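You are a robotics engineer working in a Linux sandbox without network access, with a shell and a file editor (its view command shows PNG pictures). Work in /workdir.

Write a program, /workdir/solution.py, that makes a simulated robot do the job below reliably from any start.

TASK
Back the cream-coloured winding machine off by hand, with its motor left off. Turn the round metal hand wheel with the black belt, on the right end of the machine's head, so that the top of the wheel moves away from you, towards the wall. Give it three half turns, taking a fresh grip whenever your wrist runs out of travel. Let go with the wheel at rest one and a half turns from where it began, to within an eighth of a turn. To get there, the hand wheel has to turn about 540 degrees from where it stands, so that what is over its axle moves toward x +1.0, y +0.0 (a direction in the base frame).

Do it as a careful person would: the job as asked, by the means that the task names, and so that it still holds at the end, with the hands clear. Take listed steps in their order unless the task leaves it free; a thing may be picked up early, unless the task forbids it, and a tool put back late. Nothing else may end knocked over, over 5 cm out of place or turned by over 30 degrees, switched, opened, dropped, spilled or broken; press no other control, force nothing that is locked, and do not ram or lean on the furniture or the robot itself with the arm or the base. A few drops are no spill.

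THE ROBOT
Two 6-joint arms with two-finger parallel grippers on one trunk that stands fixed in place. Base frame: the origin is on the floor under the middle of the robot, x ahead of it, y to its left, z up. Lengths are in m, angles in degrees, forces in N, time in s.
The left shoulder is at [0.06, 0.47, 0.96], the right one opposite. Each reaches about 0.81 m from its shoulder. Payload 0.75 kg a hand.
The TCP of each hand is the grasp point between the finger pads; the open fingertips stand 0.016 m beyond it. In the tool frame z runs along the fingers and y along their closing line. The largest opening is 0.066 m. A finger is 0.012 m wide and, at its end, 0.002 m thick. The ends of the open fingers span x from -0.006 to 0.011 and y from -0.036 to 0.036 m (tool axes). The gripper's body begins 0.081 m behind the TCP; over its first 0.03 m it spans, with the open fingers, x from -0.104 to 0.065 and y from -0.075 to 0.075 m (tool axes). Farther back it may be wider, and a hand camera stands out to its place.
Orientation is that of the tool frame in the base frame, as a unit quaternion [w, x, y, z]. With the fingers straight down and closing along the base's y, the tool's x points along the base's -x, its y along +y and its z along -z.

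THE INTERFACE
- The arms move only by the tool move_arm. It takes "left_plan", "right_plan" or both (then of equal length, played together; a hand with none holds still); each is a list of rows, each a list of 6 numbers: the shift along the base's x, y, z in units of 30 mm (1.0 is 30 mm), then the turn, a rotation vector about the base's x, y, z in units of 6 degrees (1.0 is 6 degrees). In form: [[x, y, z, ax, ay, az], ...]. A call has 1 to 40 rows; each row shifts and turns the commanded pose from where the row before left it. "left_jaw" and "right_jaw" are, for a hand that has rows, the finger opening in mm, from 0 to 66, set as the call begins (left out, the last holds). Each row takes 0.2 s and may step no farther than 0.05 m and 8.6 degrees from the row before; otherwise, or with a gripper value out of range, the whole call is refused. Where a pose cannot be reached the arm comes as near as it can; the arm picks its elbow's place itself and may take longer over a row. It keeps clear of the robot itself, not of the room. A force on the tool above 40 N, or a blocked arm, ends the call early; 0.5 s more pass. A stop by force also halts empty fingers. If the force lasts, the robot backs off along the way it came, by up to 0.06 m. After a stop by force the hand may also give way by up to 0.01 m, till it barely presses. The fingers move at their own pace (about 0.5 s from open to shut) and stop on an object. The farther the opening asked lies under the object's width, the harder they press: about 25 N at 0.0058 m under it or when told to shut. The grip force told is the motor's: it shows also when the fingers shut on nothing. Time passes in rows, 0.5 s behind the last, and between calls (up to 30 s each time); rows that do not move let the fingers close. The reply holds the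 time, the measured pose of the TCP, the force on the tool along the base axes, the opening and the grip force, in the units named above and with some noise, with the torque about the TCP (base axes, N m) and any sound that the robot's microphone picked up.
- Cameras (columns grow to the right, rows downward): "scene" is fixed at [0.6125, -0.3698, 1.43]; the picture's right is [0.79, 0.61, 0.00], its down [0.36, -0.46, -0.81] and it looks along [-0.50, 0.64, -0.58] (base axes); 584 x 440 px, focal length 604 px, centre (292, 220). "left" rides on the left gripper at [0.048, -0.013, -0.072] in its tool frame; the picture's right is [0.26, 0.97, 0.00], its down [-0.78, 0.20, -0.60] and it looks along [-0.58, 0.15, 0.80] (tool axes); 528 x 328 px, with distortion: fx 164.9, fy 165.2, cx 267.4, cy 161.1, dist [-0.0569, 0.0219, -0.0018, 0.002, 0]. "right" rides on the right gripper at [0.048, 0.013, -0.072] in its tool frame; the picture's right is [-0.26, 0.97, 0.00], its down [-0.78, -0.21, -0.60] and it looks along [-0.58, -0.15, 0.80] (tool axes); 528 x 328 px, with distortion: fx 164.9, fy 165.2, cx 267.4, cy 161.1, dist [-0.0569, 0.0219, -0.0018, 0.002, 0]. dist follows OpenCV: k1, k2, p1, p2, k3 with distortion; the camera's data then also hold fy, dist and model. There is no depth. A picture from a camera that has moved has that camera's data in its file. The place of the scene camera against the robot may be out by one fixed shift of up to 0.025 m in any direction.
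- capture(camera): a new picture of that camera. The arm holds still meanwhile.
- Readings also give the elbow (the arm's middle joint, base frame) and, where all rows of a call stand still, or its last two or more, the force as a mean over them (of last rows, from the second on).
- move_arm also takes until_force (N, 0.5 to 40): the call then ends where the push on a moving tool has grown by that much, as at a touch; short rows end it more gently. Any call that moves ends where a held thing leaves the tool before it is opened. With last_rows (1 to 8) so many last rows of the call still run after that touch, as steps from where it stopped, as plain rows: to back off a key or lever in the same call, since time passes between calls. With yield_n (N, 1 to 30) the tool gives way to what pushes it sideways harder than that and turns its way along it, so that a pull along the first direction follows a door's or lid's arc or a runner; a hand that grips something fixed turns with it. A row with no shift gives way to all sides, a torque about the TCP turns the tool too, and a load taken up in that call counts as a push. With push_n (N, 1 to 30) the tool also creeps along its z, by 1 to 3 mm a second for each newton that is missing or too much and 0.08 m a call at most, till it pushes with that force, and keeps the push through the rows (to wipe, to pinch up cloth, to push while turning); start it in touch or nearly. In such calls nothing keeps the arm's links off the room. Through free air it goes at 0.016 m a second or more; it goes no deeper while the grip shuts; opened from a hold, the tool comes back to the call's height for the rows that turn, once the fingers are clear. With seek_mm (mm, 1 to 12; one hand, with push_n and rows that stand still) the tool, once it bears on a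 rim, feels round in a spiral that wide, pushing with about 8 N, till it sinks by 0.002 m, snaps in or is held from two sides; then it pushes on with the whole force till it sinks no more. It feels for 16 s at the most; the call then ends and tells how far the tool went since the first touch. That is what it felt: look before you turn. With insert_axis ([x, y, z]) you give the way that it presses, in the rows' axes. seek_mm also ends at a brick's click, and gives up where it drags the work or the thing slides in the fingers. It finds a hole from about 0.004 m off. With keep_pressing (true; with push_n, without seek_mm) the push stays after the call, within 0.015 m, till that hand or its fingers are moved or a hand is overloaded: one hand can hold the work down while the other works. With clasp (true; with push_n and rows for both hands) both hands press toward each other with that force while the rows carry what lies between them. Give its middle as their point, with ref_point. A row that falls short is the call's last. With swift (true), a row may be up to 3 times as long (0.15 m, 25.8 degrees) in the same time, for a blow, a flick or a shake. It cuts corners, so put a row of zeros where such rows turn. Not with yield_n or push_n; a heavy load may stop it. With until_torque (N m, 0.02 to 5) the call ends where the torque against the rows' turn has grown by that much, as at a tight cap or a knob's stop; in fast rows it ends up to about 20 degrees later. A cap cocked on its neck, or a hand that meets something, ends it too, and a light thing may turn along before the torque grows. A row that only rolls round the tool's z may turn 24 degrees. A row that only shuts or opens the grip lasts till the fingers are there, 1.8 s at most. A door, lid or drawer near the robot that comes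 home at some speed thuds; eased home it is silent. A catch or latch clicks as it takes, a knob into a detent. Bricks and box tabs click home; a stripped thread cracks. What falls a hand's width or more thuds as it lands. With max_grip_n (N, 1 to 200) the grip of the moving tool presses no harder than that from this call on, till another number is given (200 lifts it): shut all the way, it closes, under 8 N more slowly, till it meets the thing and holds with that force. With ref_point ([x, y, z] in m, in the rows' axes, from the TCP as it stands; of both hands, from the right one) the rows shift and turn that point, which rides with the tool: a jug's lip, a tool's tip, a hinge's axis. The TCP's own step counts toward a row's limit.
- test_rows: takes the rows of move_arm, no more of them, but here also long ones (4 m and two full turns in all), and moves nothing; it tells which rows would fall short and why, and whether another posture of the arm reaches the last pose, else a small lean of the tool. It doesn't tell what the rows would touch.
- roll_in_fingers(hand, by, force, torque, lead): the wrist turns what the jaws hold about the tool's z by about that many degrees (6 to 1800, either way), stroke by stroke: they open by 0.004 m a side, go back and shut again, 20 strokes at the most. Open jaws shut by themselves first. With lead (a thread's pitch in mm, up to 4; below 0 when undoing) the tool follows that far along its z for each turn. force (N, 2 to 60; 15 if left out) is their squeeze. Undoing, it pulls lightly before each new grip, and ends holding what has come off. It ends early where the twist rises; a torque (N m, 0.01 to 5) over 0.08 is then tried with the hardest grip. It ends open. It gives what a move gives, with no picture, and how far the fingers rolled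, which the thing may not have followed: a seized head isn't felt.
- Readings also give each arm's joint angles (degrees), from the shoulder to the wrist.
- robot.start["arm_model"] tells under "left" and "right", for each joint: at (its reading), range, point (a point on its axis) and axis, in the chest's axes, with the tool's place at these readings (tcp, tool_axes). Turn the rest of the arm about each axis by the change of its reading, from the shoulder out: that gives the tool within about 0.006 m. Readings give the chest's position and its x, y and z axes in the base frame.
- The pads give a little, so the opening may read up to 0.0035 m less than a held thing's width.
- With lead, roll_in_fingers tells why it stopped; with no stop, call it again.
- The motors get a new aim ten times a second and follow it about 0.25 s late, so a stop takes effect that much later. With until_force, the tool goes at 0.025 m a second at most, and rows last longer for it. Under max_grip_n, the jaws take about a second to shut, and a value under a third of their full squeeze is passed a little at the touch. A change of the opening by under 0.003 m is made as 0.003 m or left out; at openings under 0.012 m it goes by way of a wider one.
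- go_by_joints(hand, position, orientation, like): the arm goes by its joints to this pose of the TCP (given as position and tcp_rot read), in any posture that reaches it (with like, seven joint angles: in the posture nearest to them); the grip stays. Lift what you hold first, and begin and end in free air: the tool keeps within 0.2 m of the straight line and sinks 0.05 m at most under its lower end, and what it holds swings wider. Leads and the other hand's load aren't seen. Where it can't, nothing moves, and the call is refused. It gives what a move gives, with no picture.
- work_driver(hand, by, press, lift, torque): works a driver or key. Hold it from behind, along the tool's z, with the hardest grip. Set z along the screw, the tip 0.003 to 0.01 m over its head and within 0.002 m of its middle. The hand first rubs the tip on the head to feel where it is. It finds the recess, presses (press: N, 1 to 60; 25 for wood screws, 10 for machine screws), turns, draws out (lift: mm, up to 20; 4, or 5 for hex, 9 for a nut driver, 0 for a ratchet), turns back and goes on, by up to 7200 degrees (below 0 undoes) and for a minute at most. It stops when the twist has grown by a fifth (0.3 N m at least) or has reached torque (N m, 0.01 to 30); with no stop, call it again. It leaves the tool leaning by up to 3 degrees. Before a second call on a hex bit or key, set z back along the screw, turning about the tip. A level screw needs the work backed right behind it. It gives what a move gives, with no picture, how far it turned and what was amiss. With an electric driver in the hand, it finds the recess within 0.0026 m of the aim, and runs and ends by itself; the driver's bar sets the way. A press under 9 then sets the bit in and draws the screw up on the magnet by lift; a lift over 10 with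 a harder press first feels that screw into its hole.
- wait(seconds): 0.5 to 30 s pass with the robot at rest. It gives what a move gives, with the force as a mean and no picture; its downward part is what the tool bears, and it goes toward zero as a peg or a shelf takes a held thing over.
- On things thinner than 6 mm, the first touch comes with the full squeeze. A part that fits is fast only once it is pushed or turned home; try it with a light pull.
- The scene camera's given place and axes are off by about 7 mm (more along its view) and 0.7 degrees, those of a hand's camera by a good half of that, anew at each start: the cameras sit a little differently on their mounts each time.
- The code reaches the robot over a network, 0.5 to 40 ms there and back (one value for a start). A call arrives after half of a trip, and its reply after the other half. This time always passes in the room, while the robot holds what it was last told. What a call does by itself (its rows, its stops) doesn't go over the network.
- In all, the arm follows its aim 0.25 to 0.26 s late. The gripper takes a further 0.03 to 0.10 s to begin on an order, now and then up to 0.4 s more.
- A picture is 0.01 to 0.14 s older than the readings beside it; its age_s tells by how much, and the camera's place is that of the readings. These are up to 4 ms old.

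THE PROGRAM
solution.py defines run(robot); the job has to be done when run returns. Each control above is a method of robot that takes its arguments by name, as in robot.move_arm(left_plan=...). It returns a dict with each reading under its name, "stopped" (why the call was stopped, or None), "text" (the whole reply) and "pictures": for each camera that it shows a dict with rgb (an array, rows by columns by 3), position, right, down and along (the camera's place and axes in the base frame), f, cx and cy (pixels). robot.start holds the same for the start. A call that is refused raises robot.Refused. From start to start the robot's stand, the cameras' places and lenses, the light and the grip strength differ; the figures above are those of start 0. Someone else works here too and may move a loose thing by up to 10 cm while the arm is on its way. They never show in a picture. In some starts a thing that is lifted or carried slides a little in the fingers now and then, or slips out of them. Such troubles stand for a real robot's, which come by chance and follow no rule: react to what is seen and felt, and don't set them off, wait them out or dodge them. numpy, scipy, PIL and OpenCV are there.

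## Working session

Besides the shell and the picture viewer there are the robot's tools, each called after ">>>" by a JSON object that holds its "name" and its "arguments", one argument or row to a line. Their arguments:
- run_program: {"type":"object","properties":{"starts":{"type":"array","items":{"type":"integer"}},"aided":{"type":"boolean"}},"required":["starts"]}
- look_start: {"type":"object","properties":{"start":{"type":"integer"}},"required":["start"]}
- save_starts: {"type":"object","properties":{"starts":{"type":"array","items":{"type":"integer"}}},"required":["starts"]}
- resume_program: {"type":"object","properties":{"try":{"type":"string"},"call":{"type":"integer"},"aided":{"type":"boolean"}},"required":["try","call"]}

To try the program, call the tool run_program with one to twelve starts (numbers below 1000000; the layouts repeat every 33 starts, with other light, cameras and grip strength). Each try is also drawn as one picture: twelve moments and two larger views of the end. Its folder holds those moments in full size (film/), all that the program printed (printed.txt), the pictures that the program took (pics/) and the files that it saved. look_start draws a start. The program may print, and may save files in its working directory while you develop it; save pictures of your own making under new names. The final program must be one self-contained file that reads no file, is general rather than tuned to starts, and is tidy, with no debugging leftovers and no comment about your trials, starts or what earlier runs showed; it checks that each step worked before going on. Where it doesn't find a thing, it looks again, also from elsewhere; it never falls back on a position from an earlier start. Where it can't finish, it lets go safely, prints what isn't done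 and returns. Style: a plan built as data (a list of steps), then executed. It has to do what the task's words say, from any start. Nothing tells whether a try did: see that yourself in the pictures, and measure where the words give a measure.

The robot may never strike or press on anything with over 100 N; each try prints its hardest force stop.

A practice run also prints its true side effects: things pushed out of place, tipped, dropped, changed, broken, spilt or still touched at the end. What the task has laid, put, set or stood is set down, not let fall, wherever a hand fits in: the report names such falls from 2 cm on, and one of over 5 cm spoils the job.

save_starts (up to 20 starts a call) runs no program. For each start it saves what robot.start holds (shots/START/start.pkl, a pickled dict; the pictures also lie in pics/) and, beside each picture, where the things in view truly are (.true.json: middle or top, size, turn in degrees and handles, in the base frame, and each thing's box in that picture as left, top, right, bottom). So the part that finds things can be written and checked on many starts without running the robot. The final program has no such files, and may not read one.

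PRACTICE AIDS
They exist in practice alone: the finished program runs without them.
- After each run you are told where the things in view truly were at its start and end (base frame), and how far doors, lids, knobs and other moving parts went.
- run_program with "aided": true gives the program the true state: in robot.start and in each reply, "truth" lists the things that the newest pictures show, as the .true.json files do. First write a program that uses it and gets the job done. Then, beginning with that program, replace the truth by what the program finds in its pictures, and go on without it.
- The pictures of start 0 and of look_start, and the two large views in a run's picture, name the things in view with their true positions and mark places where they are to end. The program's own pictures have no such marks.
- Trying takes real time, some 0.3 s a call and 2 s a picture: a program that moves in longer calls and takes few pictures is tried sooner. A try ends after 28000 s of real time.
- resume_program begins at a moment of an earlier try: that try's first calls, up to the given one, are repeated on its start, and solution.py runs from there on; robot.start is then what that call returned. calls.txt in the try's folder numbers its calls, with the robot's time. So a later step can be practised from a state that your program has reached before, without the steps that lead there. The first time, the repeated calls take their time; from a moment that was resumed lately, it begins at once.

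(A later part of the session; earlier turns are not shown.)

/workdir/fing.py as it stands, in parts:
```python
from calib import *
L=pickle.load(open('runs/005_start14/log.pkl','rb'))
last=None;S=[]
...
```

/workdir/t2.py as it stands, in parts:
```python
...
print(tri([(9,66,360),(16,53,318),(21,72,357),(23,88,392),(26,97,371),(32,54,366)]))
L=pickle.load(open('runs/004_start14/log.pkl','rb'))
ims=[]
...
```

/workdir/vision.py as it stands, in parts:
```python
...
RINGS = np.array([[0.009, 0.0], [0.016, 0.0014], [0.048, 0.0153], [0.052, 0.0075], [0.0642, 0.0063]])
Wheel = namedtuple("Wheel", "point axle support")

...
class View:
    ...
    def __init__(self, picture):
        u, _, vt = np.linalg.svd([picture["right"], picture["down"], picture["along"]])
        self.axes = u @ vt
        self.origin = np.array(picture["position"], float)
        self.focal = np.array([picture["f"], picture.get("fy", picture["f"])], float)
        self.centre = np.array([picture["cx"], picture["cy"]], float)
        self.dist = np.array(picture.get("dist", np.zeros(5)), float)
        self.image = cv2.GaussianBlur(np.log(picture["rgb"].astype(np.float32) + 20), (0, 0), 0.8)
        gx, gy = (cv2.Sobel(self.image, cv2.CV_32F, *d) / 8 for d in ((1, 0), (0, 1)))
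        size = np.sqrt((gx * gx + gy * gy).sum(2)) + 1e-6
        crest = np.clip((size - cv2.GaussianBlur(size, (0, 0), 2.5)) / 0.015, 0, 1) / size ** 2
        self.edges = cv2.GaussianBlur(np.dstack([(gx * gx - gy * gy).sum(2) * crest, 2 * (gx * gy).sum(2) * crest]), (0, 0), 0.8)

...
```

View /workdir/pics/a.png

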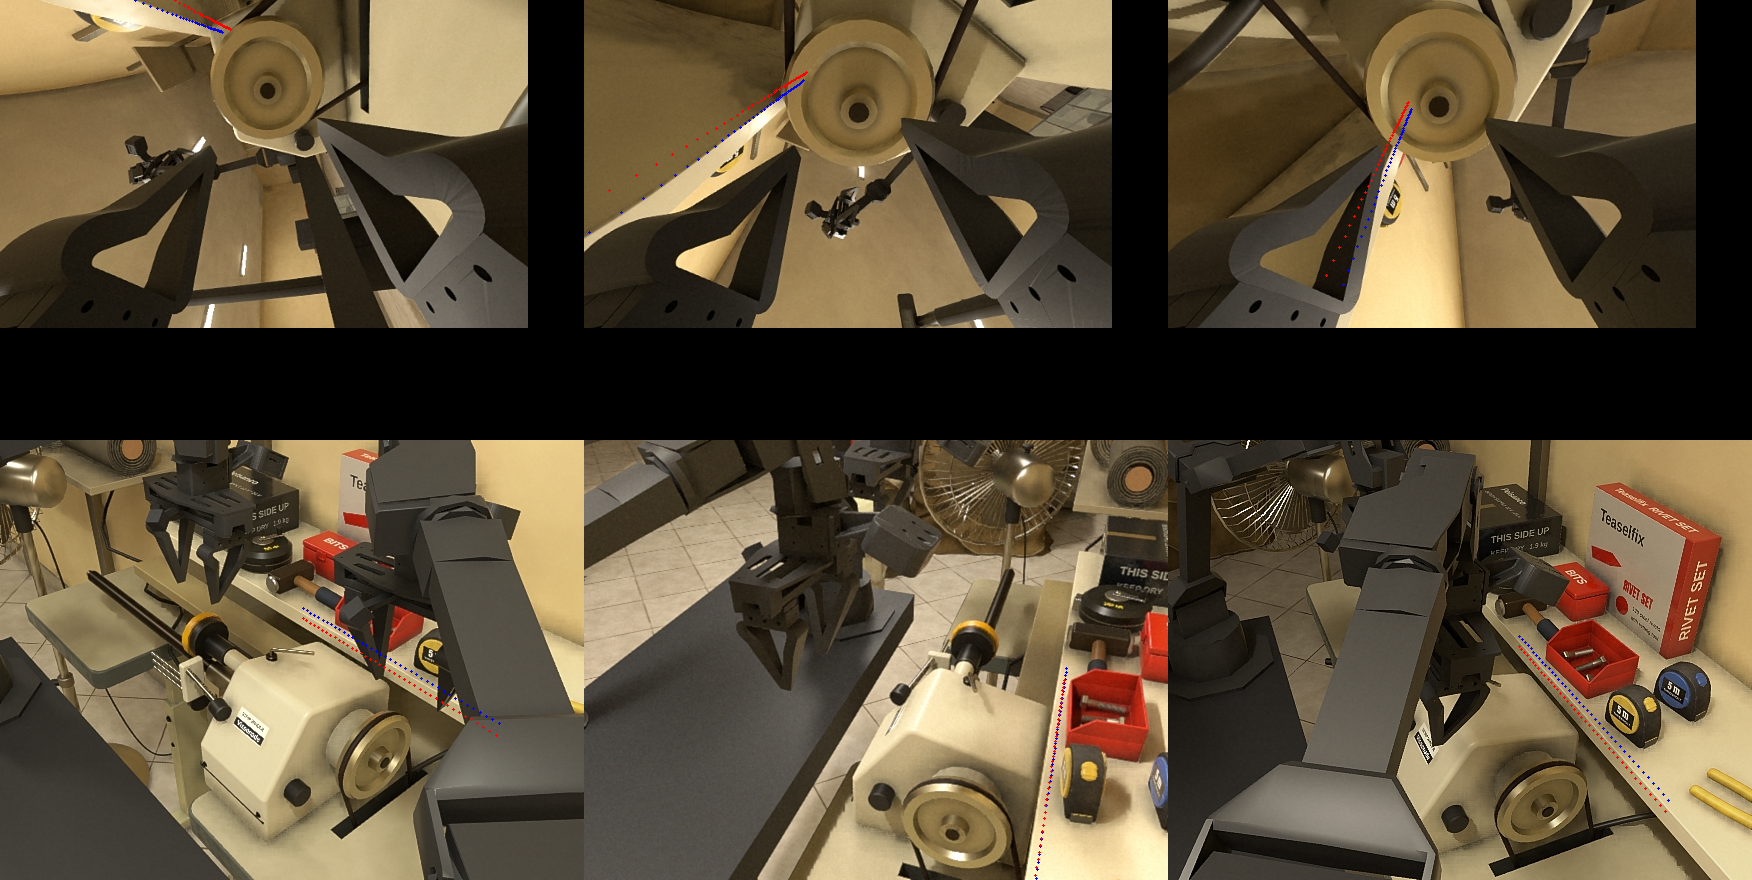

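```bash
cd /workdir; cat > main.py <<'E'
"""Backs the winding machine off by one and a half turns of its hand wheel.

The right hand comes in level along the axle, pinches the wheel's hub and rolls its wrist. Shelf and table leave the
wrist room for a quarter turn with a wide berth, so each half turn takes two grips. The wheel is plain all round, so its
turn is counted from the wrist's roll while the hub is held. All lengths are in m and all angles in degrees.
"""
from collections import namedtuple

import cv2
import numpy as np
from scipy.ndimage import map_coordinates
from scipy.optimize import least_squares
from scipy.spatial.transform import Rotation

# The wheel. A positive turn about AXLE, which points into the machine, takes the wheel's top toward +x.
AXLE = np.array([0.0, 1.0, 0.0])
# Its round edges as (radius, depth behind the shaft's end): shaft, hub, dish floor, inside and outside of the rim.
RINGS = np.array([[0.009, 0.0], [0.016, 0.0014], [0.048, 0.0153], [0.052, 0.0075], [0.0642, 0.0063]])
HUB_WIDTH = 2 * RINGS[1, 0]
MIN_SUPPORT = 0.55

# The hand, in tool axes. FINGER is the outline of a fingertip, with y counted from its pad.
FINGER = np.array([[0.0113, 0.0099, -0.001], [0.0074, 0.0008, 0.019], [-0.0033, 0.001, 0.0194], [-0.0091, 0.0022, -0.0006]])
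TIP_MIDDLE = np.array([0.001, 0.0, 0.019])
OPEN, SHUT = 66, 0

# Rolls of the hand: where its bulky side points, from straight up (0) by way of the robot (-90) to straight down.
ROLL_LOOK, ROLL_PASS, ROLL_GRIP, ROLL_END = -135, -90, -110, -10

# Places of the fingertips, from the shaft's end.
LOOKOUTS = [(-0.04, -0.19, 0.19), (-0.08, -0.13, 0.22), (0.0, -0.25, 0.22)]
ABOVE_GAP = (-0.035, -0.11, 0.19)
IN_GAP = (-0.02, -0.11, 0.02)
STAND_OFF, GRIP_DEPTH = -0.035, 0.008

# Places of the TCP: free air for turning the wrist over, and a sweep along the bench for a wheel not seen so far.
FREE_AIR = np.array([0.33, -0.22, 1.16])
LEVEL_JOINTS = [20, 0, 0, 100, -80, -70, -60]
SWEEP = [(0.38, y, 1.08) for y in (-0.2, -0.1, -0.3)]

Wheel = namedtuple("Wheel", "point axle support")


class Trouble(Exception):
    """A step could not be done."""


def unit(v):
    return v / np.linalg.norm(v, axis=-1, keepdims=True)


# ---------------------------------------------------------------- seeing

class View:
    """A smoothed picture with its camera."""

    def __init__(self, picture):
        u, _, vt = np.linalg.svd([picture["right"], picture["down"], picture["along"]])
        self.axes = u @ vt
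        self.origin = np.array(picture["position"], float)
        self.focal = np.array([picture["f"], picture.get("fy", picture["f"])], float)
        self.centre = np.array([picture["cx"], picture["cy"]], float)
        self.dist = np.array(picture.get("dist", np.zeros(5)), float)
        self.image = cv2.GaussianBlur(picture["rgb"].astype(np.float32) + 20, (0, 0), 0.8)

    def project(self, points):
        p = (points - self.origin) @ self.axes.T
        x, y = p[..., 0] / p[..., 2], p[..., 1] / p[..., 2]
        k1, k2, p1, p2, k3 = self.dist
        r = x * x + y * y
        gain = 1 + r * (k1 + r * (k2 + r * k3))
        bent = [x * gain + 2 * p1 * x * y + p2 * (r + 2 * x * x), y * gain + p1 * (r + 2 * y * y) + 2 * p2 * x * y]
        return np.stack(bent, -1) * self.focal + self.centre

    def ray(self, pixel):
        flat = ((pixel - self.centre) / self.focal).reshape(1, 1, 2)
        return unit(np.append(cv2.undistortPoints(flat, np.eye(3), self.dist), 1) @ self.axes)

    def shows(self, pixels):
        return ((pixels > 2) & (pixels < np.array(self.image.shape[1::-1]) - 3)).all(-1)


def sample(image, pixels):
    """All channels of an image at these pixels, interpolated."""
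    where = [pixels[..., 1], pixels[..., 0]]
    return np.stack([map_coordinates(plane, where, order=1, mode="nearest") for plane in np.moveaxis(image, 2, 0)], -1)


def normals_of(lines):
    """Unit normals along lines of pixels, shaped (..., point, 2)."""
    return unit(np.gradient(lines, axis=-2))[..., ::-1] * [1, -1]


def fit_lines(view, lines_for, guess, leeway):
    """Pulls a model's lines onto the nearest edges. Gives its parameters and the share of the lines that found one."""
    values = guess
    for reach in (3.0, 2.0, 1.5, 1.5):
        pixels = lines_for(values)
        normals = normals_of(pixels)
        steps = np.arange(-reach - 0.75, reach + 0.8, 0.25)
        across = sample(view.image, pixels[..., None, :] + normals[..., None, :] * steps[:, None])
        slope = np.linalg.norm(across[..., 4:, :] - across[..., :-4, :], axis=-1) / across.mean((-1, -2))[..., None]
        peaks = slope[..., 1:-1] * (slope[..., 1:-1] > np.maximum(slope[..., 2:], slope[..., :-2]))
        found = (peaks.max(-1) > 0.025) & view.shows(pixels)
        edges = pixels + normals * steps[3:-3][peaks.argmax(-1)][..., None]

        def misfit(v):
            return np.append(((lines_for(v) - edges) * normals).sum(-1)[found], (v - guess) / leeway)

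        values = least_squares(misfit, values, loss="cauchy", f_scale=0.5, x_scale=leeway, max_nfev=12).x
    return values, np.sum(np.abs(misfit(values)[:-len(guess)]) < 0.7) / found.size


def ring_points(point, axle, count):
    """Points on the wheel's rings, shaped (..., ring, count, 3); point and axle may hold many guesses."""
    side = unit(np.cross(axle, [0.0, 0.0, 1.0]))
    frame = np.stack([side, np.cross(side, axle), axle], -2)
    angle = np.linspace(0, 2 * np.pi, count, endpoint=False)
    radius, depth = RINGS[:, :1], RINGS[:, 1:]
    local = np.stack(np.broadcast_arrays(radius * np.cos(angle), radius * np.sin(angle), depth), -1)
    return point[..., None, None, :] + local @ frame[..., None, :, :]


def edge_directions(view):
    """Cosine and sine of twice the normal's angle on the picture's edges, fading to zero beside them."""
    gx, gy = (cv2.Sobel(np.log(view.image), cv2.CV_32F, *order) / 8 for order in ((1, 0), (0, 1)))
    size = np.sqrt((gx * gx + gy * gy).sum(2)) + 1e-6
    crest = np.clip((size - cv2.GaussianBlur(size, (0, 0), 2.5)) / 0.012, 0, 1) / size ** 2
    return cv2.GaussianBlur(np.dstack([(gx * gx - gy * gy).sum(2) * crest, 2 * (gx * gy).sum(2) * crest]), (0, 0), 0.8)


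def dark_spots(view):
    """Middle and area of every dark oval patch; any of them may be the shaft's end."""
    grey = np.log(view.image).mean(2)
    spots = {}
    for level in np.arange(grey.min() + 0.1, grey.max(), 0.06):
        outlines, nesting = cv2.findContours((grey < level).astype(np.uint8), cv2.RETR_CCOMP, cv2.CHAIN_APPROX_NONE)
        for outline, links in zip(outlines, nesting[0]):
            m = cv2.moments(outline)
            if links[3] >= 0 or not 15 < m["m00"] < 1500:
                continue
            spread = np.sqrt(np.linalg.eigvalsh([[m["mu20"], m["mu11"]], [m["mu11"], m["mu02"]]]) / m["m00"])
            if m["m00"] > 0.97 * 4 * np.pi * spread.prod() and spread[1] < 3.5 * spread[0]:
                middle = (m["m10"] / m["m00"], m["m01"] / m["m00"])
                key = next((k for k in spots if np.abs(np.subtract(k, middle)).sum() < 2), middle)
                spots.setdefault(key, []).append([*middle, m["m00"] + len(outline) / 2])
    return [np.median(nested, axis=0) for nested in spots.values() if len(nested) > 1]


def find_wheel(view, axle, lean):
    """The wheel in a picture (the shaft's end, and the axle within about `lean` of the one given), or None."""
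    directions = edge_directions(view)

    def score(points, axles):
        pixels = view.project(ring_points(points, axles, 40))
        nx, ny = np.moveaxis(normals_of(pixels), -1, 0)
        cos, sin = np.moveaxis(sample(directions, pixels), -1, 0)
        return ((cos * (nx * nx - ny * ny) + sin * 2 * nx * ny) * view.shows(pixels)).mean((-1, -2))

    def leaning(by):
        return unit(axle + by @ np.array([[1.0, 0.0, 0.0], [0.0, 0.0, 1.0]]))

    sightlines = []
    for *middle, area in dark_spots(view):
        ray = view.ray(np.array(middle))
        shaft = view.project(ring_points(view.origin + 0.3 * ray, axle, 24)[0])
        distance = 0.3 * np.sqrt(cv2.contourArea(shaft.astype(np.float32)) / area)
        if ray @ axle > 0.2 and distance > 0.06:
            sightlines.append(view.origin + distance * np.geomspace(0.78, 1.28, 48)[:, None] * ray)
    span = np.radians(np.linspace(-lean, lean, 7))
    leans = np.array([(a, b) for a in span for b in span])
    wheels = []
    for points in sorted(sightlines, key=lambda p: -score(p, axle).max())[:3]:
        scores = score(points[:, None], leaning(leans)[None])
        i, j = np.unravel_index(scores.argmax(), scores.shape)
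        values, support = fit_lines(view, lambda v: view.project(ring_points(v[:3], leaning(v[3:]), 72)),
                                    np.append(points[i], leans[j]), np.array([0.05, 0.05, 0.05, 0.1, 0.1]))
        if support > MIN_SUPPORT:
            wheels.append(Wheel(values[:3], leaning(values[3:]), support))
    return max(wheels, key=lambda w: w.support, default=None)


def find_mount_shift(view, position, rotation, width):
    """How far the hand's camera truly sits from its given place (tool axes), by where it sees the fingertips."""
    share = np.linspace(0.12, 0.88, 14)[:, None]
    outline = FINGER + [0, width / 2, 0]
    sides = np.array([a + share * (b - a) for a, b in zip(outline, outline[1:])])
    both = np.concatenate([sides, sides[:, ::-1] * [1, -1, 1]])

    def lines_for(shift):
        return view.project(position + (both - shift[..., None, None, :]) @ rotation.as_matrix().T)

    span = np.arange(-0.0135, 0.0136, 0.0015)
    shifts = np.stack(np.meshgrid(span, span, span), -1).reshape(-1, 3)
    pixels = lines_for(shifts)
    inward = 1.5 * normals_of(pixels)
    red = np.log(view.image[..., :1])
    contrast = np.clip(sample(red, pixels - inward) - sample(red, pixels + inward), -0.4, 0.4).mean((1, 2, 3))
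    shift, support = fit_lines(view, lines_for, shifts[contrast.argmax()], np.full(3, 0.02))
    return shift, support
E
cat > t3.py <<'E'
from main import *
import pickle,json,time
np.set_printoptions(precision=4, suppress=True, linewidth=200)
rot=lambda q:Rotation.from_quat([*q[1:],q[0]])
for i in range(33):
    s=pickle.load(open(f'shots/{i}/start.pkl','rb'))
    w=np.array([th for th in json.load(open(f'shots/{i}/pics/000_scene.true.json'))['things'] if th['name']=='hand wheel'][0]['centre'])
    b=find_wheel(View(s['pictures']['scene']),AXLE,3)
    t=time.time();sh,su=find_mount_shift(View(s['pictures']['right']),np.array(s['right_position']),rot(s['right_tcp_rot']),s['right_width'])
    print(i,b and (((b.point-w+[0,.014,0])*1000).round(1),round(b.support,2)),(sh*1000).round(1),round(su,2),round(time.time()-t,2))
for f in('004','005'):
    L=pickle.load(open(f'runs/{f}_start14/log.pkl','rb'))
    for j,(t,r) in enumerate(L[:30]):
        if 't' in r: s=r
        if 'right' in r['pictures']:
            v=View(r['pictures']['right']);b=find_wheel(v,AXLE,7.5 if f=='004' else 2.5)
            sh,su=find_mount_shift(v,np.array(s['right_position']),rot(s['right_tcp_rot']),s['right_width'])
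            print(f,j,b and (b.point,np.degrees(b.axle[[0,2]]).round(1),round(b.support,2)),s['right_width'],(sh*1000).round(1),round(su,2))
E
python3 t3.py
```

```text
0 (array([14. , -9.4,  4.3]), np.float64(0.72)) [-3.4 -4.4  2.6] 0.92 0.1
1 (array([-10.1,  -2.1,  11.3]), np.float64(0.85)) [ 4.6  0.5 -2. ] 0.95 0.09
2 (array([-19.5,  12.3,   5.6]), np.float64(0.8)) [ 2.2 -0.4  0. ] 0.92 0.09
3 (array([12.6, 27.4,  9.9]), np.float64(0.9)) [-2.6  4.6 -1.3] 0.95 0.08
4 (array([-21.1,  -8.7,   9.8]), np.float64(0.86)) [-1.  -0.9  4.2] 0.79 0.09
5 (array([-3.8, -6.7,  4.6]), np.float64(0.8)) [ 4.1 -0.2  2.2] 0.73 0.1
6 (array([ 10.7, -23.9,  -5.2]), np.float64(0.86)) [ 3.7  2.2 -1.6] 0.77 0.09
7 (array([  4.6,  -5.4, -12.8]), np.float64(0.61)) [ 0.4  3.2 -1.8] 0.74 0.09
8 (array([  3.4, -23.4,   0.5]), np.float64(0.89)) [-1.9  2.2 -1.7] 0.9 0.09
9 (array([-12.7,   8.5,  12.7]), np.float64(0.86)) [ 5.1  0.7 -8.7] 0.95 0.09
10 (array([3.1, 7.5, 7.4]), np.float64(0.81)) [ 4.5  4.  -5.4] 0.93 0.09
11 (array([ -2.9, -16. ,  -0.9]), np.float64(0.82)) [-5.7  5.  -0.5] 0.93 0.09
12 (array([-8.3, 14.3,  4.5]), np.float64(0.86)) [ 3.7  2.  -4.8] 0.75 0.09
13 (array([17.3, 19.2, -1.7]), np.float64(0.88)) [-4.4  5.7 -2.7] 0.98 0.09
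14 (array([ 3.5, -9.5,  8.7]), np.float64(0.88)) [2.2 3.2 0.4] 0.63 0.1
15 (array([-4.2, -9.6, 15.4]), np.float64(0.85)) [-3.7 -0.1  4.2] 0.95 0.09
16 (array([ -0.6, -25.1,  10.4]), np.float64(0.84)) [1.1 5.9 0. ] 0.62 0.09
17 (array([10.2, 16.7, 14.3]), np.float64(0.81)) [-0.8  2.8  0.2] 0.86 0.09
18 (array([16. ,  3.2, 18.2]), np.float64(0.79)) [-5.1 -2.1  5.2] 0.99 0.09
19 (array([ 7. , -7.4,  5.3]), np.float64(0.81)) [-0.5  2.1 -1.3] 0.95 0.1
20 (array([ -9.5, -24.1,   9.5]), np.float64(0.84)) [-0.7  1.4 -0. ] 0.86 0.1
21 (array([ 1.3, 12.5, 14.4]), np.float64(0.87)) [ 0.4 -0.5 -5.6] 0.83 0.09
22 (array([19.7, -1.1,  1.3]), np.float64(0.69)) [-0.   3.9 -0.4] 0.79 0.09
23 (array([-5.4, 14. ,  6.8]), np.float64(0.85)) [ 3.   4.9 -3.6] 0.89 0.09
24 (array([-5. , 14.8, 15.6]), np.float64(0.89)) [-0.1  3.3 -9.1] 0.94 0.09
25 (array([-11.6,   2.4,  -2.9]), np.float64(0.85)) [1.7 1.5 1.3] 0.86 0.08
26 (array([-4.6, -1.5, -4.3]), np.float64(0.85)) [-2.  -3.2 13.5] 0.9 0.08
27 (array([10.1, -3.5, 10.3]), np.float64(0.87)) [-5.8  1.7  3.2] 0.93 0.08
28 (array([-5.9,  2.5,  5.9]), np.float64(0.82)) [ 1.6 -1.  -3.2] 0.93 0.08
29 (array([-20. ,  -8.4,   7.1]), np.float64(0.83)) [ 5.3  1.7 -1.1] 0.92 0.09
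30 (array([ 15.1, -10.4,  -3.4]), np.float64(0.82)) [ 1.3 -2.4  5.7] 0.73 0.09
31 (array([2.3, 8.1, 1.8]), np.float64(0.86)) [-4.2 -0.7  0.1] 0.76 0.09
32 (array([10.7,  3.5, 18.7]), np.float64(0.88)) [ 0. -0. -0.] 0.45 0.08
004 3 (array([ 0.4514, -0.0063,  0.8332]), array([-0.9, -0.8]), np.float64(0.64)) 0.066 [ 6.   6.5 -0.8] 0.5
004 6 (array([ 0.4387, -0.0036,  0.8352]), array([-1.5,  0.1]), np.float64(0.87)) 0.066 [-1.1  0.3  6.1] 0.55
004 9 (array([ 0.4399, -0.004 ,  0.8348]), array([-1.4,  0.1]), np.float64(0.79)) 0.066 [1.4 3.1 0.3] 0.68
004 12 (array([ 0.4385, -0.0041,  0.833 ]), array([-1.2, -0.1]), np.float64(0.81)) 0.066 [1.1 2.7 0.8] 0.76
004 15 (array([ 0.4425, -0.004 ,  0.8352]), array([-1.2, -0.4]), np.float64(0.84)) 0.066 [1.4 3.3 0.3] 0.74
004 18 (array([ 0.4445, -0.0041,  0.834 ]), array([-1.4, -0.8]), np.float64(0.81)) 0.066 [2.1 3.5 0.7] 0.68
005 5 (array([ 0.4381, -0.0038,  0.8322]), array([-1.5, -0.1]), np.float64(0.8)) 0.0501 [ 1.7  2.7 -1.6] 0.8
005 8 (array([ 0.4391, -0.0041,  0.8325]), array([-1.4, -0.1]), np.float64(0.72)) 0.0501 [ 1.4  2.7 -0.9] 0.75
005 11 (array([ 0.4394, -0.004 ,  0.8325]), array([-1.4, -0.1]), np.float64(0.72)) 0.0318 [1.  2.1 0.8] 0.7
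005 13 (array([ 0.4396, -0.0043,  0.8343]), array([-1.6, -0.3]), np.float64(0.69)) 0.0318 [ 2.6  3.7 -3.2] 0.7
005 15 (array([ 0.4406, -0.0042,  0.8355]), array([-1.4, -0.2]), np.float64(0.73)) 0.0318 [0.4 2.3 2.1] 0.8
005 17 (array([ 0.442 , -0.0041,  0.8363]), array([-1.3, -0.6]), np.float64(0.71)) 0.0318 [0.4 2.4 1.8] 0.79
005 19 (array([ 0.4436, -0.004 ,  0.8364]), array([-1.2, -0.6]), np.float64(0.73)) 0.0315 [ 2.7  3.7 -1.5] 0.65
005 21 (array([ 0.4452, -0.004 ,  0.8352]), array([-1.5, -0.6]), np.float64(0.73)) 0.0315 [ 3.7  4.  -4.7] 0.81
005 23 (array([ 0.4455, -0.0038,  0.8348]), array([-1.5, -0.7]), np.float64(0.76)) 0.0495 [ 1.6  3.7 -0.5] 0.79
005 25 (array([ 0.439 , -0.0041,  0.8325]), array([-1.5, -0.2]), np.float64(0.7)) 0.0495 [ 1.5  2.6 -0.3] 0.76
005 27 (array([ 0.4393, -0.004 ,  0.8326]), array([-1.3, -0.2]), np.float64(0.68)) 0.0318 [ 2.2  2.5 -2.1] 0.67
005 29 (array([ 0.4396, -0.004 ,  0.8342]), array([-1.8, -0.3]), np.float64(0.7)) 0.0318 [-0.1  1.3  3.8] 0.85
```

```bash
cd /workdir; cat > t4.py <<'E'
from main import *
import pickle,json,time
np.set_printoptions(precision=4, suppress=True, linewidth=200)
rot=lambda q:Rotation.from_quat([*q[1:],q[0]])
def show(s,p):
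    v=View(p);P=np.array(s['right_position']);R=rot(s['right_tcp_rot'])
    sh,su=find_mount_shift(v,P,R,s['right_width'])
    im=(255*(p['rgb'][:,:,::-1]/255.)**0.6).astype(np.uint8)[95:215,175:375];im=cv2.resize(im,None,fx=4,fy=4,interpolation=cv2.INTER_CUBIC)
    o=FINGER+[0,s['right_width']/2,0]
    for m in (1,-1):
        for a,b in zip(o,o[1:]):
            for t in np.linspace(0,1,8):
                q=v.project(P+R.apply((a+t*(b-a))*[1,m,1]-sh));cv2.circle(im,tuple((((q-[175,95]+.5)*4-.5)*16).astype(int)),20,(255,255,0),-1,cv2.LINE_AA,4)
    cv2.putText(im,str((sh*1000).round(1)),(5,20),0,.7,(0,0,255),2)
    return im
ims=[]
for i in (14,16):
    s=pickle.load(open(f'shots/{i}/start.pkl','rb'));ims.append(show(s,s['pictures']['right']))
L=pickle.load(open(f'runs/005_start14/log.pkl','rb'))
for j in (21,29): ims.append(show(L[j-1][1],L[j][1]['pictures']['right']))
L=pickle.load(open(f'runs/004_start14/log.pkl','rb'))
for j in (6,12): ims.append(show(L[j-1][1],L[j][1]['pictures']['right']))
cv2.imwrite('pics/a.png',np.vstack([np.hstack(ims[k*2:k*2+2]) for k in range(3)]))
E
python3 t4.py
```

```text
(no output)
```

View /workdir/pics/a.png

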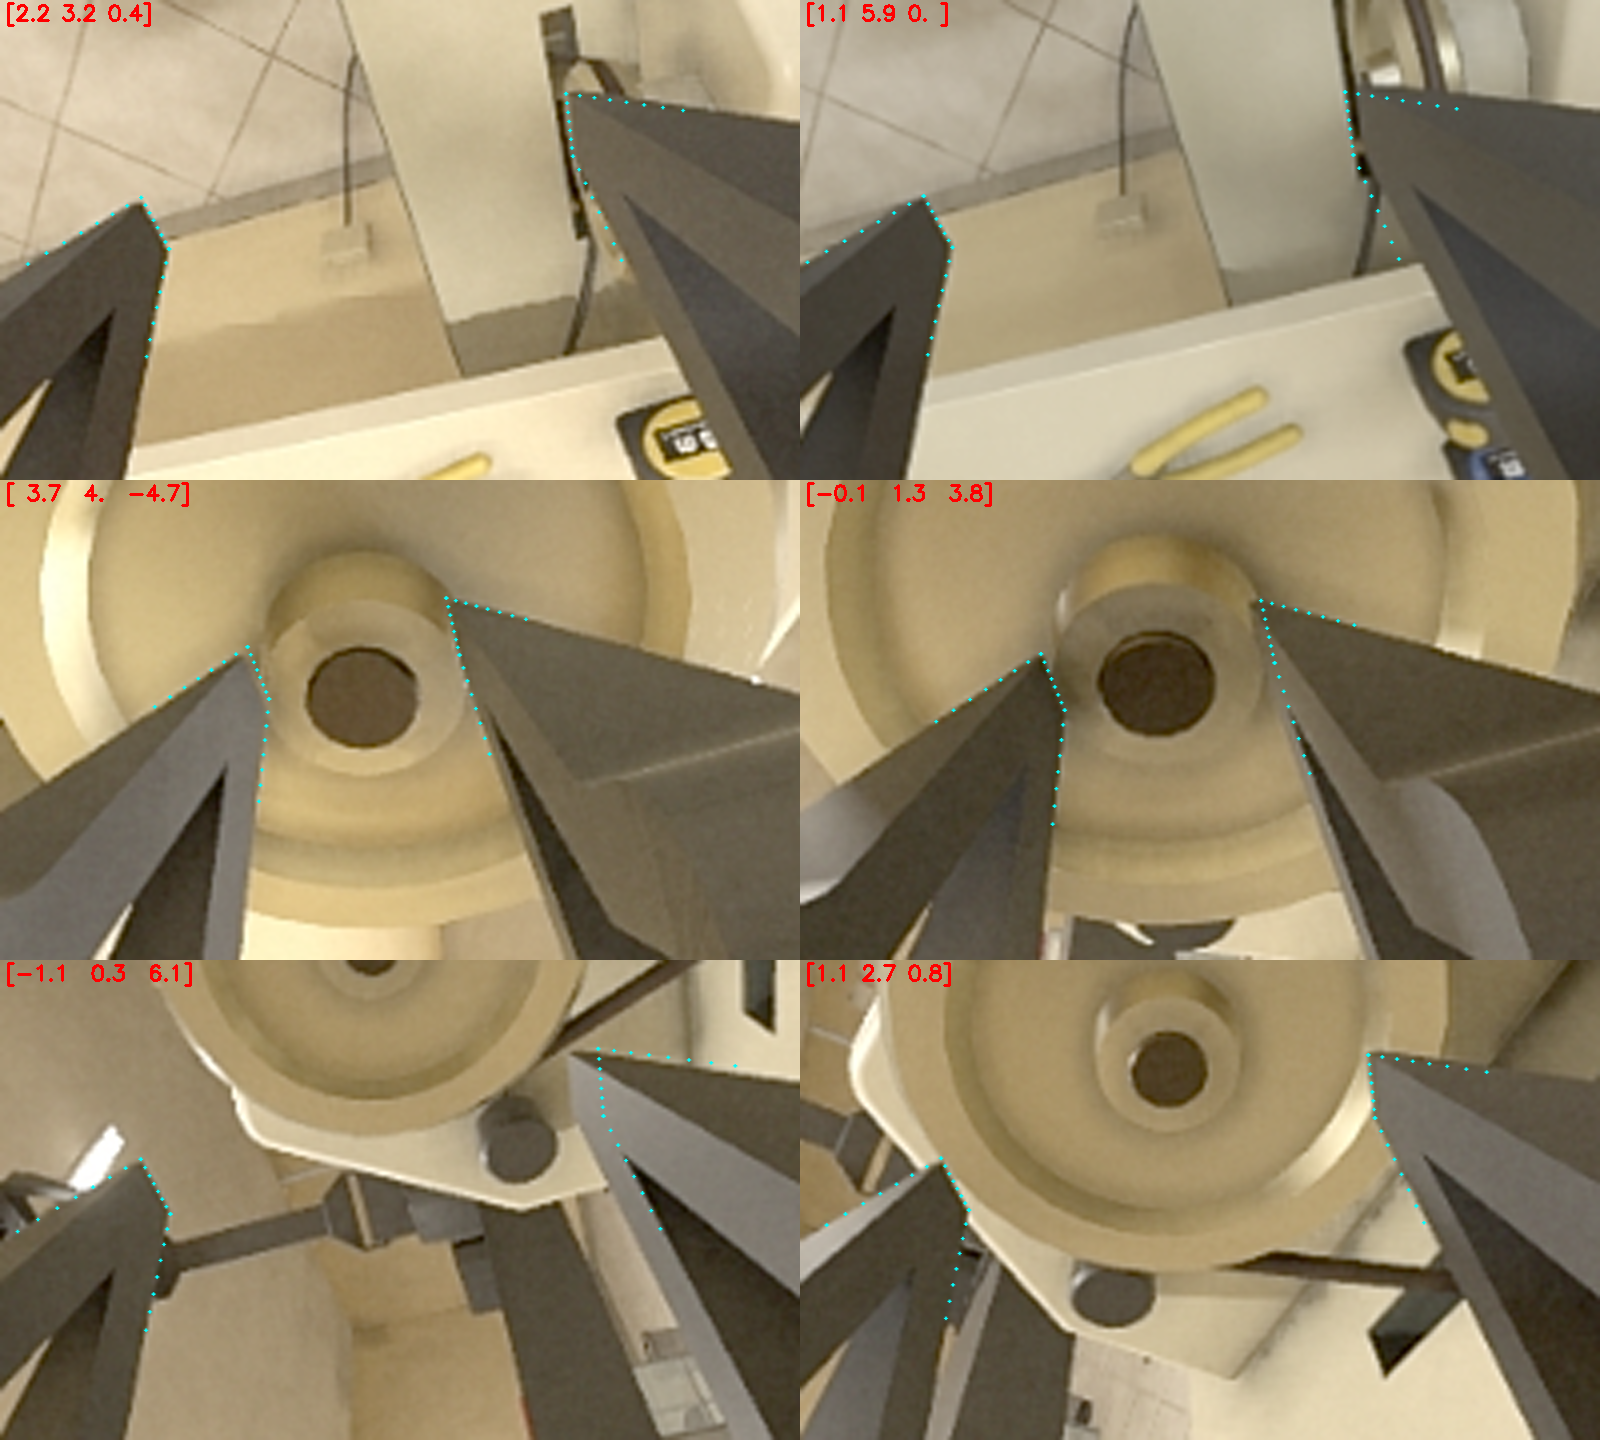

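```bash
cd /workdir; cat > motion.py <<'E'


# ---------------------------------------------------------------- moving

def level_hand(axle, roll):
    """The tool's orientation with its fingers along the axle, at this roll."""
    up = unit(np.cross(np.cross(axle, [0.0, 0.0, 1.0]), axle))
    upright = Rotation.from_matrix(np.column_stack([-up, np.cross(axle, -up), axle]))
    return Rotation.from_rotvec(roll * axle, degrees=True) * upright


class Hand:
    """The right hand. Its joints are soft, so what it is told (aim) and where it is (reading) differ."""

    def __init__(self, robot):
        self.robot = robot
        self.reading = robot.start
        self.aim = self.rotation

    @property
    def position(self):
        return np.array(self.reading["right_position"])

    @property
    def rotation(self):
        return Rotation.from_quat(np.roll(self.reading["right_tcp_rot"], -1))

    @property
    def width(self):
        return self.reading["right_width"]

    def step(self, shift=(0, 0, 0), turn=Rotation.identity(), stride=0.02, rest=2, **options):
        """Shifts and turns the aim, then rests. Tells whether the call ran through."""
        swing = turn.as_rotvec(degrees=True)
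        count = int(min(40 - rest, 1 + max(np.linalg.norm(shift) // stride, np.linalg.norm(swing) // 6)))
        row = np.append(np.divide(shift, 0.03), swing / 6) / count
        self.reading = self.robot.move_arm(right_plan=[row.tolist()] * count + [[0.0] * 6] * rest, **options)
        self.aim = self.rotation if self.reading["stopped"] else turn * self.aim
        return not self.reading["stopped"]

    def go(self, position, rotation, tolerance=0.01, stride=0.02):
        """Moves until the reading is at this pose, adding what sag and friction take away."""
        for _ in range(7):
            if not self.step(position - self.position, rotation * self.rotation.inv(), stride):
                raise Trouble(f"the hand was stopped ({self.reading['stopped']})")
            if np.linalg.norm(position - self.position) < tolerance:
                return
E
cat > dev1.py <<'E'

import pickle
np.set_printoptions(precision=4, suppress=True, linewidth=200)
class Rec:
    def __init__(s,robot):
        s.r=robot;s.start=robot.start;s.Refused=robot.Refused;s.log=[('start',{},robot.start)];s.tag=''
    def __getattr__(s,n):
        def f(**k):
            r=getattr(s.r,n)(**k);s.log.append((s.tag,k,r))
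            if 't' in r: print('  ',n,s.tag,r['t'],r['stopped'],r['right_position'],r['right_joint angles'],r['right_contact_force'],r['right_width'],r['right_finger_force'])
            return r
        return f
def run(robot):
    robot=Rec(robot)
    try: work(robot)
    finally: pickle.dump(robot.log,open('log.pkl','wb'))
def work(robot):
    h=Hand(robot)
    w=find_wheel(View(robot.start['pictures']['scene']),AXLE,3);print('scene',w)
    h.go(FREE_AIR,h.rotation,0.02)
    R=level_hand(AXLE,ROLL_PASS)
    h.reading=robot.go_by_joints(hand='right',position=list(FREE_AIR),orientation=list(np.roll(R.as_quat(),1)),like=LEVEL_JOINTS);h.aim=R
    mount=np.zeros(3);imgs=[]
    def look(tag,lean):
        nonlocal w
        robot.tag=tag
        v=View(robot.capture(camera='right')['pictures']['right']);imgs.append(v.image);robot.tag=''
        v.origin=v.origin+h.rotation.apply(mount)
        n=find_wheel(v,w.axle,lean);print(tag,n, n and h.rotation.inv().apply(n.point-h.position)-TIP_MIDDLE)
        w=n or w
        return v
    def to(off,roll,tol,stride=0.02):
        R=level_hand(w.axle,roll);F=Rotation.align_vectors([w.axle],[AXLE])[0]
        h.go(w.point+F.apply(off)-R.apply(TIP_MIDDLE),R,tol,stride)
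    to(LOOKOUTS[0],ROLL_LOOK,0.015);look('lookout',7.5)
    to(ABOVE_GAP,ROLL_PASS,0.015)
    to(IN_GAP,ROLL_PASS,0.01);look('gap',6)
    to((0,-0.05,0),ROLL_PASS,0.004);look('s',3)
    for roll in (-10,-45,-80,-115):
        h.step(turn=Rotation.from_rotvec(h.aim.apply([0,0,1])*((level_hand(w.axle,roll)*h.rotation.inv()).as_rotvec()@w.axle)));v=look('roll',3)
    v.image=np.mean(imgs,0);mount,su=find_mount_shift(v,h.position,h.rotation,h.width);print('mount',mount,su)
    look('s2',3)
    to((0,-0.012,0),ROLL_GRIP,0.0015,0.01);look('near',2)
    to((0,0.0,0),ROLL_GRIP,0.0015,0.005);look('in',2)
    for k in range(7):
        ok=h.step(w.axle*0.003,stride=0.002);look('push',2)
        if not ok: break
    h.step(-w.axle*0.06)
E
cat main.py motion.py dev1.py > solution.py
```

```text
(no output)
```

>>> {"name": "run_program", "arguments": {
  "starts": [26,24]
}}

```text
start 26: the program ran to its end; ended at 47 s after 38 calls; force stops 0; side effects: none; picture: runs/006_start26/film.png
truly, at the start (base frame, m): hand wheel middle [0.45, 0.01, 0.835], turned to 0.0 degrees (shut 0.0, open 360.0); tape measure middle [0.58, 0.012, 0.951], turned -82.0 degrees; short hex bolt middle [0.597, 0.116, 0.929], turned 87.0 degrees; long hex bolt middle [0.6, 0.183, 0.929], turned 93.0 degrees; red parts tray middle [0.6, 0.149, 0.944], turned -87.0 degrees; medium hex bolt middle [0.601, 0.149, 0.929], turned -90.0 degrees; pliers middle [0.623, -0.183, 0.926], turned -70.0 degrees; short hammer middle [0.59, 0.292, 0.935], turned -90.0 degrees
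truly, at the end (base frame, m): hand wheel middle [0.45, 0.01, 0.835], turned to -22.7 degrees (shut 0.0, open 360.0); tape measure middle [0.58, 0.012, 0.951], turned -82.0 degrees; pliers middle [0.623, -0.183, 0.926], turned -70.0 degrees; short hex bolt middle [0.597, 0.116, 0.929], turned 87.0 degrees; tape measure middle [0.675, 0.03, 0.951], turned -80.0 degrees; red parts tray middle [0.6, 0.149, 0.944], turned -87.0 degrees; medium hex bolt middle [0.601, 0.149, 0.929], turned -90.0 degrees; long hex bolt middle [0.6, 0.183, 0.929], turned 93.0 degrees; short hammer middle [0.59, 0.292, 0.935], turned -90.0 degrees
truly, parts that move: hand wheel turns from 0 (shut) to 360 (open) degrees: 0 at the start, -23.7 to 0 on the way, -22.7 at the end; bit case snap lid turns from 0 (shut) to 100 (open) degrees: -0 at the start, -0 to -0 on the way, -0 at the end
053,  0.8308]), axle=array([-0.0138,  0.9997, -0.0196]), support=np.float64(0.7138888888888889)) [ 0.0011 -0.0005  0.0115]
   move_arm  34.7 None [0.4482, -0.0237, 0.8301] [32.3, 56.5, 0.0, 87.1, -64.2, -70.6, -77.2] [-9.6, -7.7, 8.2] 0.066 0.0
in Wheel(point=array([ 0.4483, -0.0053,  0.8308]), axle=array([-0.0131,  0.9998, -0.0178]), support=np.float64(0.7527777777777778)) [-0.0004 -0.001  -0.0007]
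   move_arm  36.2 None [0.4472, -0.0204, 0.8298] [32.7, 56.6, 0.0, 86.7, -63.9, -70.3, -77.1] [-8.3, -6.3, 7.5] 0.066 0.0
push Wheel(point=array([ 0.4486, -0.0052,  0.831 ]), axle=array([-0.0124,  0.9998, -0.0165]), support=np.float64(0.7222222222222222)) [ 0.001  -0.001  -0.0039]
   move_arm  37.7 None [0.4477, -0.0167, 0.8305] [33.1, 56.8, 0.0, 86.1, -63.7, -70.0, -76.8] [-10.4, -7.7, 8.2] 0.066 0.0
push Wheel(point=array([ 0.4485, -0.0054,  0.8309]), axle=array([-0.0104,  0.9998, -0.0177]), support=np.float64(0.6944444444444444)) [ 0.0001 -0.0003 -0.0077]
   move_arm  39.2 None [0.4495, -0.0164, 0.8306] [33.0, 57.0, 0.0, 85.7, -63.7, -69.9, -76.6] [-13.4, -14.7, 9.2] 0.066 0.1
push Wheel(point=array([ 0.4487, -0.0052,  0.8309]), axle=array([-0.0115,  0.9998, -0.0178]), support=np.float64(0.7083333333333334)) [-0.0015 -0.0008 -0.0078]
   move_arm  40.8 None [0.4524, -0.0164, 0.8314] [32.9, 57.1, 0.0, 85.3, -63.4, -69.7, -76.5] [-14.0, -18.3, 9.9] 0.066 0.2
push Wheel(point=array([ 0.4488, -0.005 ,  0.8311]), axle=array([-0.0121,  0.9998, -0.0187]), support=np.float64(0.7222222222222222)) [-0.0045 -0.0011 -0.0076]
   move_arm  42.3 None [0.4559, -0.0165, 0.8323] [32.7, 57.3, 0.0, 84.6, -63.5, -69.6, -76.1] [-13.7, -20.0, 11.7] 0.066 0.0
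push Wheel(point=array([ 0.4486, -0.0051,  0.831 ]), axle=array([-0.0127,  0.9997, -0.0189]), support=np.float64(0.725)) [-0.0083 -0.0014 -0.0076]
   move_arm  43.8 None [0.4577, -0.0162, 0.8327] [32.6, 57.5, 0.0, 84.2, -63.5, -69.6, -75.9] [-15.0, -23.7, 10.7] 0.066 0.1
push Wheel(point=array([ 0.4486, -0.0049,  0.831 ]), axle=array([-0.0135,  0.9998, -0.0175]), support=np.float64(0.6527777777777778)) [-0.0101 -0.0016 -0.0078]
   move_arm  45.3 None [0.4612, -0.0162, 0.8328] [32.5, 57.7, 0.0, 83.7, -63.2, -69.2, -75.6] [-14.1, -26.5, 12.6] 0.066 0.0
push Wheel(point=array([ 0.4486, -0.005 ,  0.8311]), axle=array([-0.0145,  0.9998, -0.017 ]), support=np.float64(0.6833333333333333)) [-0.0135 -0.0028 -0.008 ]
   move_arm  47.0 None [0.446, -0.0604, 0.8117] [28.4, 56.8, 0.0, 91.3, -67.2, -73.9, -78.6] [11.1, 7.9, -12.5] 0.066 0.1

start 24: the program ran to its end; ended at 50 s after 39 calls; force stops 1, the hardest at 40 N; side effects: none; picture: runs/006_start24/film.png
truly, at the start (base frame, m): hand wheel middle [0.4, 0.06, 0.835], turned to 0.0 degrees (shut 0.0, open 360.0); short hex bolt middle [0.547, 0.166, 0.929], turned 87.0 degrees; long hex bolt middle [0.55, 0.233, 0.929], turned 93.0 degrees; tape measure middle [0.53, 0.062, 0.951], turned -82.0 degrees; red parts tray middle [0.55, 0.199, 0.944], turned -87.0 degrees; medium hex bolt middle [0.551, 0.199, 0.929], turned -90.0 degrees; pliers middle [0.573, -0.133, 0.926], turned -70.0 degrees; short hammer middle [0.54, 0.342, 0.935], turned -90.0 degrees; tape measure middle [0.625, 0.08, 0.951], turned -80.0 degrees; bit case snap lid middle [0.634, 0.385, 0.969], turned to -0.0 degrees (shut 0.0, open 100.0); red bit case middle [0.637, 0.385, 0.941], turned -90.0 degrees; rivet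 set box middle [0.705, 0.304, 1.018], turned -90.0 degrees
truly, at the end (base frame, m): hand wheel middle [0.4, 0.06, 0.835], turned to 16.8 degrees (shut 0.0, open 360.0); tape measure middle [0.53, 0.062, 0.951], turned -82.0 degrees; pliers middle [0.573, -0.133, 0.926], turned -70.0 degrees; short hex bolt middle [0.547, 0.166, 0.929], turned 87.0 degrees; tape measure middle [0.625, 0.08, 0.951], turned -80.0 degrees; red parts tray middle [0.55, 0.199, 0.944], turned -87.0 degrees; medium hex bolt middle [0.551, 0.199, 0.929], turned -90.0 degrees; long hex bolt middle [0.55, 0.233, 0.929], turned 93.0 degrees; short hammer middle [0.54, 0.342, 0.935], turned -90.0 degrees; bit case snap lid middle [0.634, 0.385, 0.969], turned to -0.0 degrees (shut 0.0, open 100.0); red bit case middle [0.637, 0.385, 0.941], turned -90.0 degrees; rivet set box middle [0.705, 0.304, 1.018], turned -90.0 degrees
truly, parts that move: hand wheel turns from 0 (shut) to 360 (open) degrees: 0 at the start, 0 to 16.8 on the way, 16.8 at the end; bit case snap lid turns from 0 (shut) to 100 (open) degrees: -0 at the start, -0 to -0 on the way, -0 at the end
, -83.9] [-9.8, -10.0, 7.9] 0.0659 0.2
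   move_arm  35.8 None [0.384, 0.0274, 0.833] [42.1, 55.1, 0.0, 91.8, -54.1, -69.6, -83.5] [-8.7, -8.5, 8.9] 0.0659 0.1
   move_arm  36.9 None [0.3841, 0.0276, 0.833] [42.1, 55.1, 0.0, 91.8, -54.1, -69.6, -83.5] [-9.2, -8.1, 8.9] 0.0659 0.1
   move_arm  38.0 None [0.3852, 0.0278, 0.8335] [42.1, 55.1, 0.0, 91.8, -53.7, -69.6, -84.2] [0.7, 0.3, 2.2] 0.0659 0.1
in Wheel(point=array([0.3855, 0.0461, 0.8347]), axle=array([-0.0299,  0.9995,  0.0099]), support=np.float64(0.7027777777777777)) [ 0.     -0.0007 -0.0007]
   move_arm  39.7 None [0.3846, 0.0298, 0.8335] [42.4, 55.2, 0.0, 91.6, -53.4, -69.2, -84.2] [-8.7, -10.5, 9.5] 0.0659 0.1
push Wheel(point=array([0.3854, 0.0461, 0.8347]), axle=array([-0.0301,  0.9995,  0.0091]), support=np.float64(0.7388888888888889)) [ 0.0004 -0.0007 -0.0027]
   move_arm  41.3 None [0.3845, 0.0319, 0.8356] [42.6, 55.2, 0.0, 91.2, -53.3, -69.3, -84.2] [-9.0, -9.7, 8.8] 0.0659 0.1
push Wheel(point=array([0.3854, 0.046 , 0.8346]), axle=array([-0.026 ,  0.9996,  0.0116]), support=np.float64(0.7)) [-0.0003  0.0015 -0.0049]
   move_arm  43.0 None [0.3847, 0.0347, 0.8361] [42.8, 55.4, 0.0, 90.5, -53.2, -69.1, -83.9] [-11.5, -13.0, 10.5] 0.0657 0.0
push Wheel(point=array([0.3855, 0.0459, 0.8344]), axle=array([-0.0275,  0.9996,  0.0081]), support=np.float64(0.7333333333333333)) [-0.0007  0.0021 -0.0078]
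   move_arm  44.7 None [0.3879, 0.0351, 0.8365] [42.7, 55.5, 0.0, 90.1, -53.1, -68.8, -83.6] [-14.1, -20.2, 11.6] 0.0654 0.0
push Wheel(point=array([0.3854, 0.0464, 0.8343]), axle=array([-0.0279,  0.9996,  0.0099]), support=np.float64(0.7027777777777777)) [-0.004   0.0015 -0.0077]
   move_arm  46.3 None [0.3907, 0.0353, 0.837] [42.5, 55.6, 0.0, 89.7, -53.0, -68.6, -83.3] [-14.3, -25.0, 14.0] 0.0652 0.0
push Wheel(point=array([0.3861, 0.0462, 0.8342]), axle=array([-0.0286,  0.9996,  0.0081]), support=np.float64(0.7694444444444445)) [-0.0062  0.0012 -0.0081]
   move_arm  48.1 stopped in row 4 (right hand): the force on the tool passed its limit at 40 N (the readings are from after the stop); the commanded pose is now the measured one [0.395, 0.0347, 0.8381] [42.3, 55.8, 0.0, 89.2, -53.0, -68.6, -82.8] [-1.7, -3.1, 3.3] 0.0659 0.0
push Wheel(point=array([0.3856, 0.046 , 0.8343]), axle=array([-0.0303,  0.9995,  0.0055]), support=np.float64(0.6916666666666667)) [-0.0112  0.0005 -0.0078]
   move_arm  50.0 None [0.3928, -0.025, 0.8263] [36.3, 53.4, 0.0, 99.1, -57.0, -74.8, -86.3] [8.7, 8.8, -14.0] 0.0659 0.1
```

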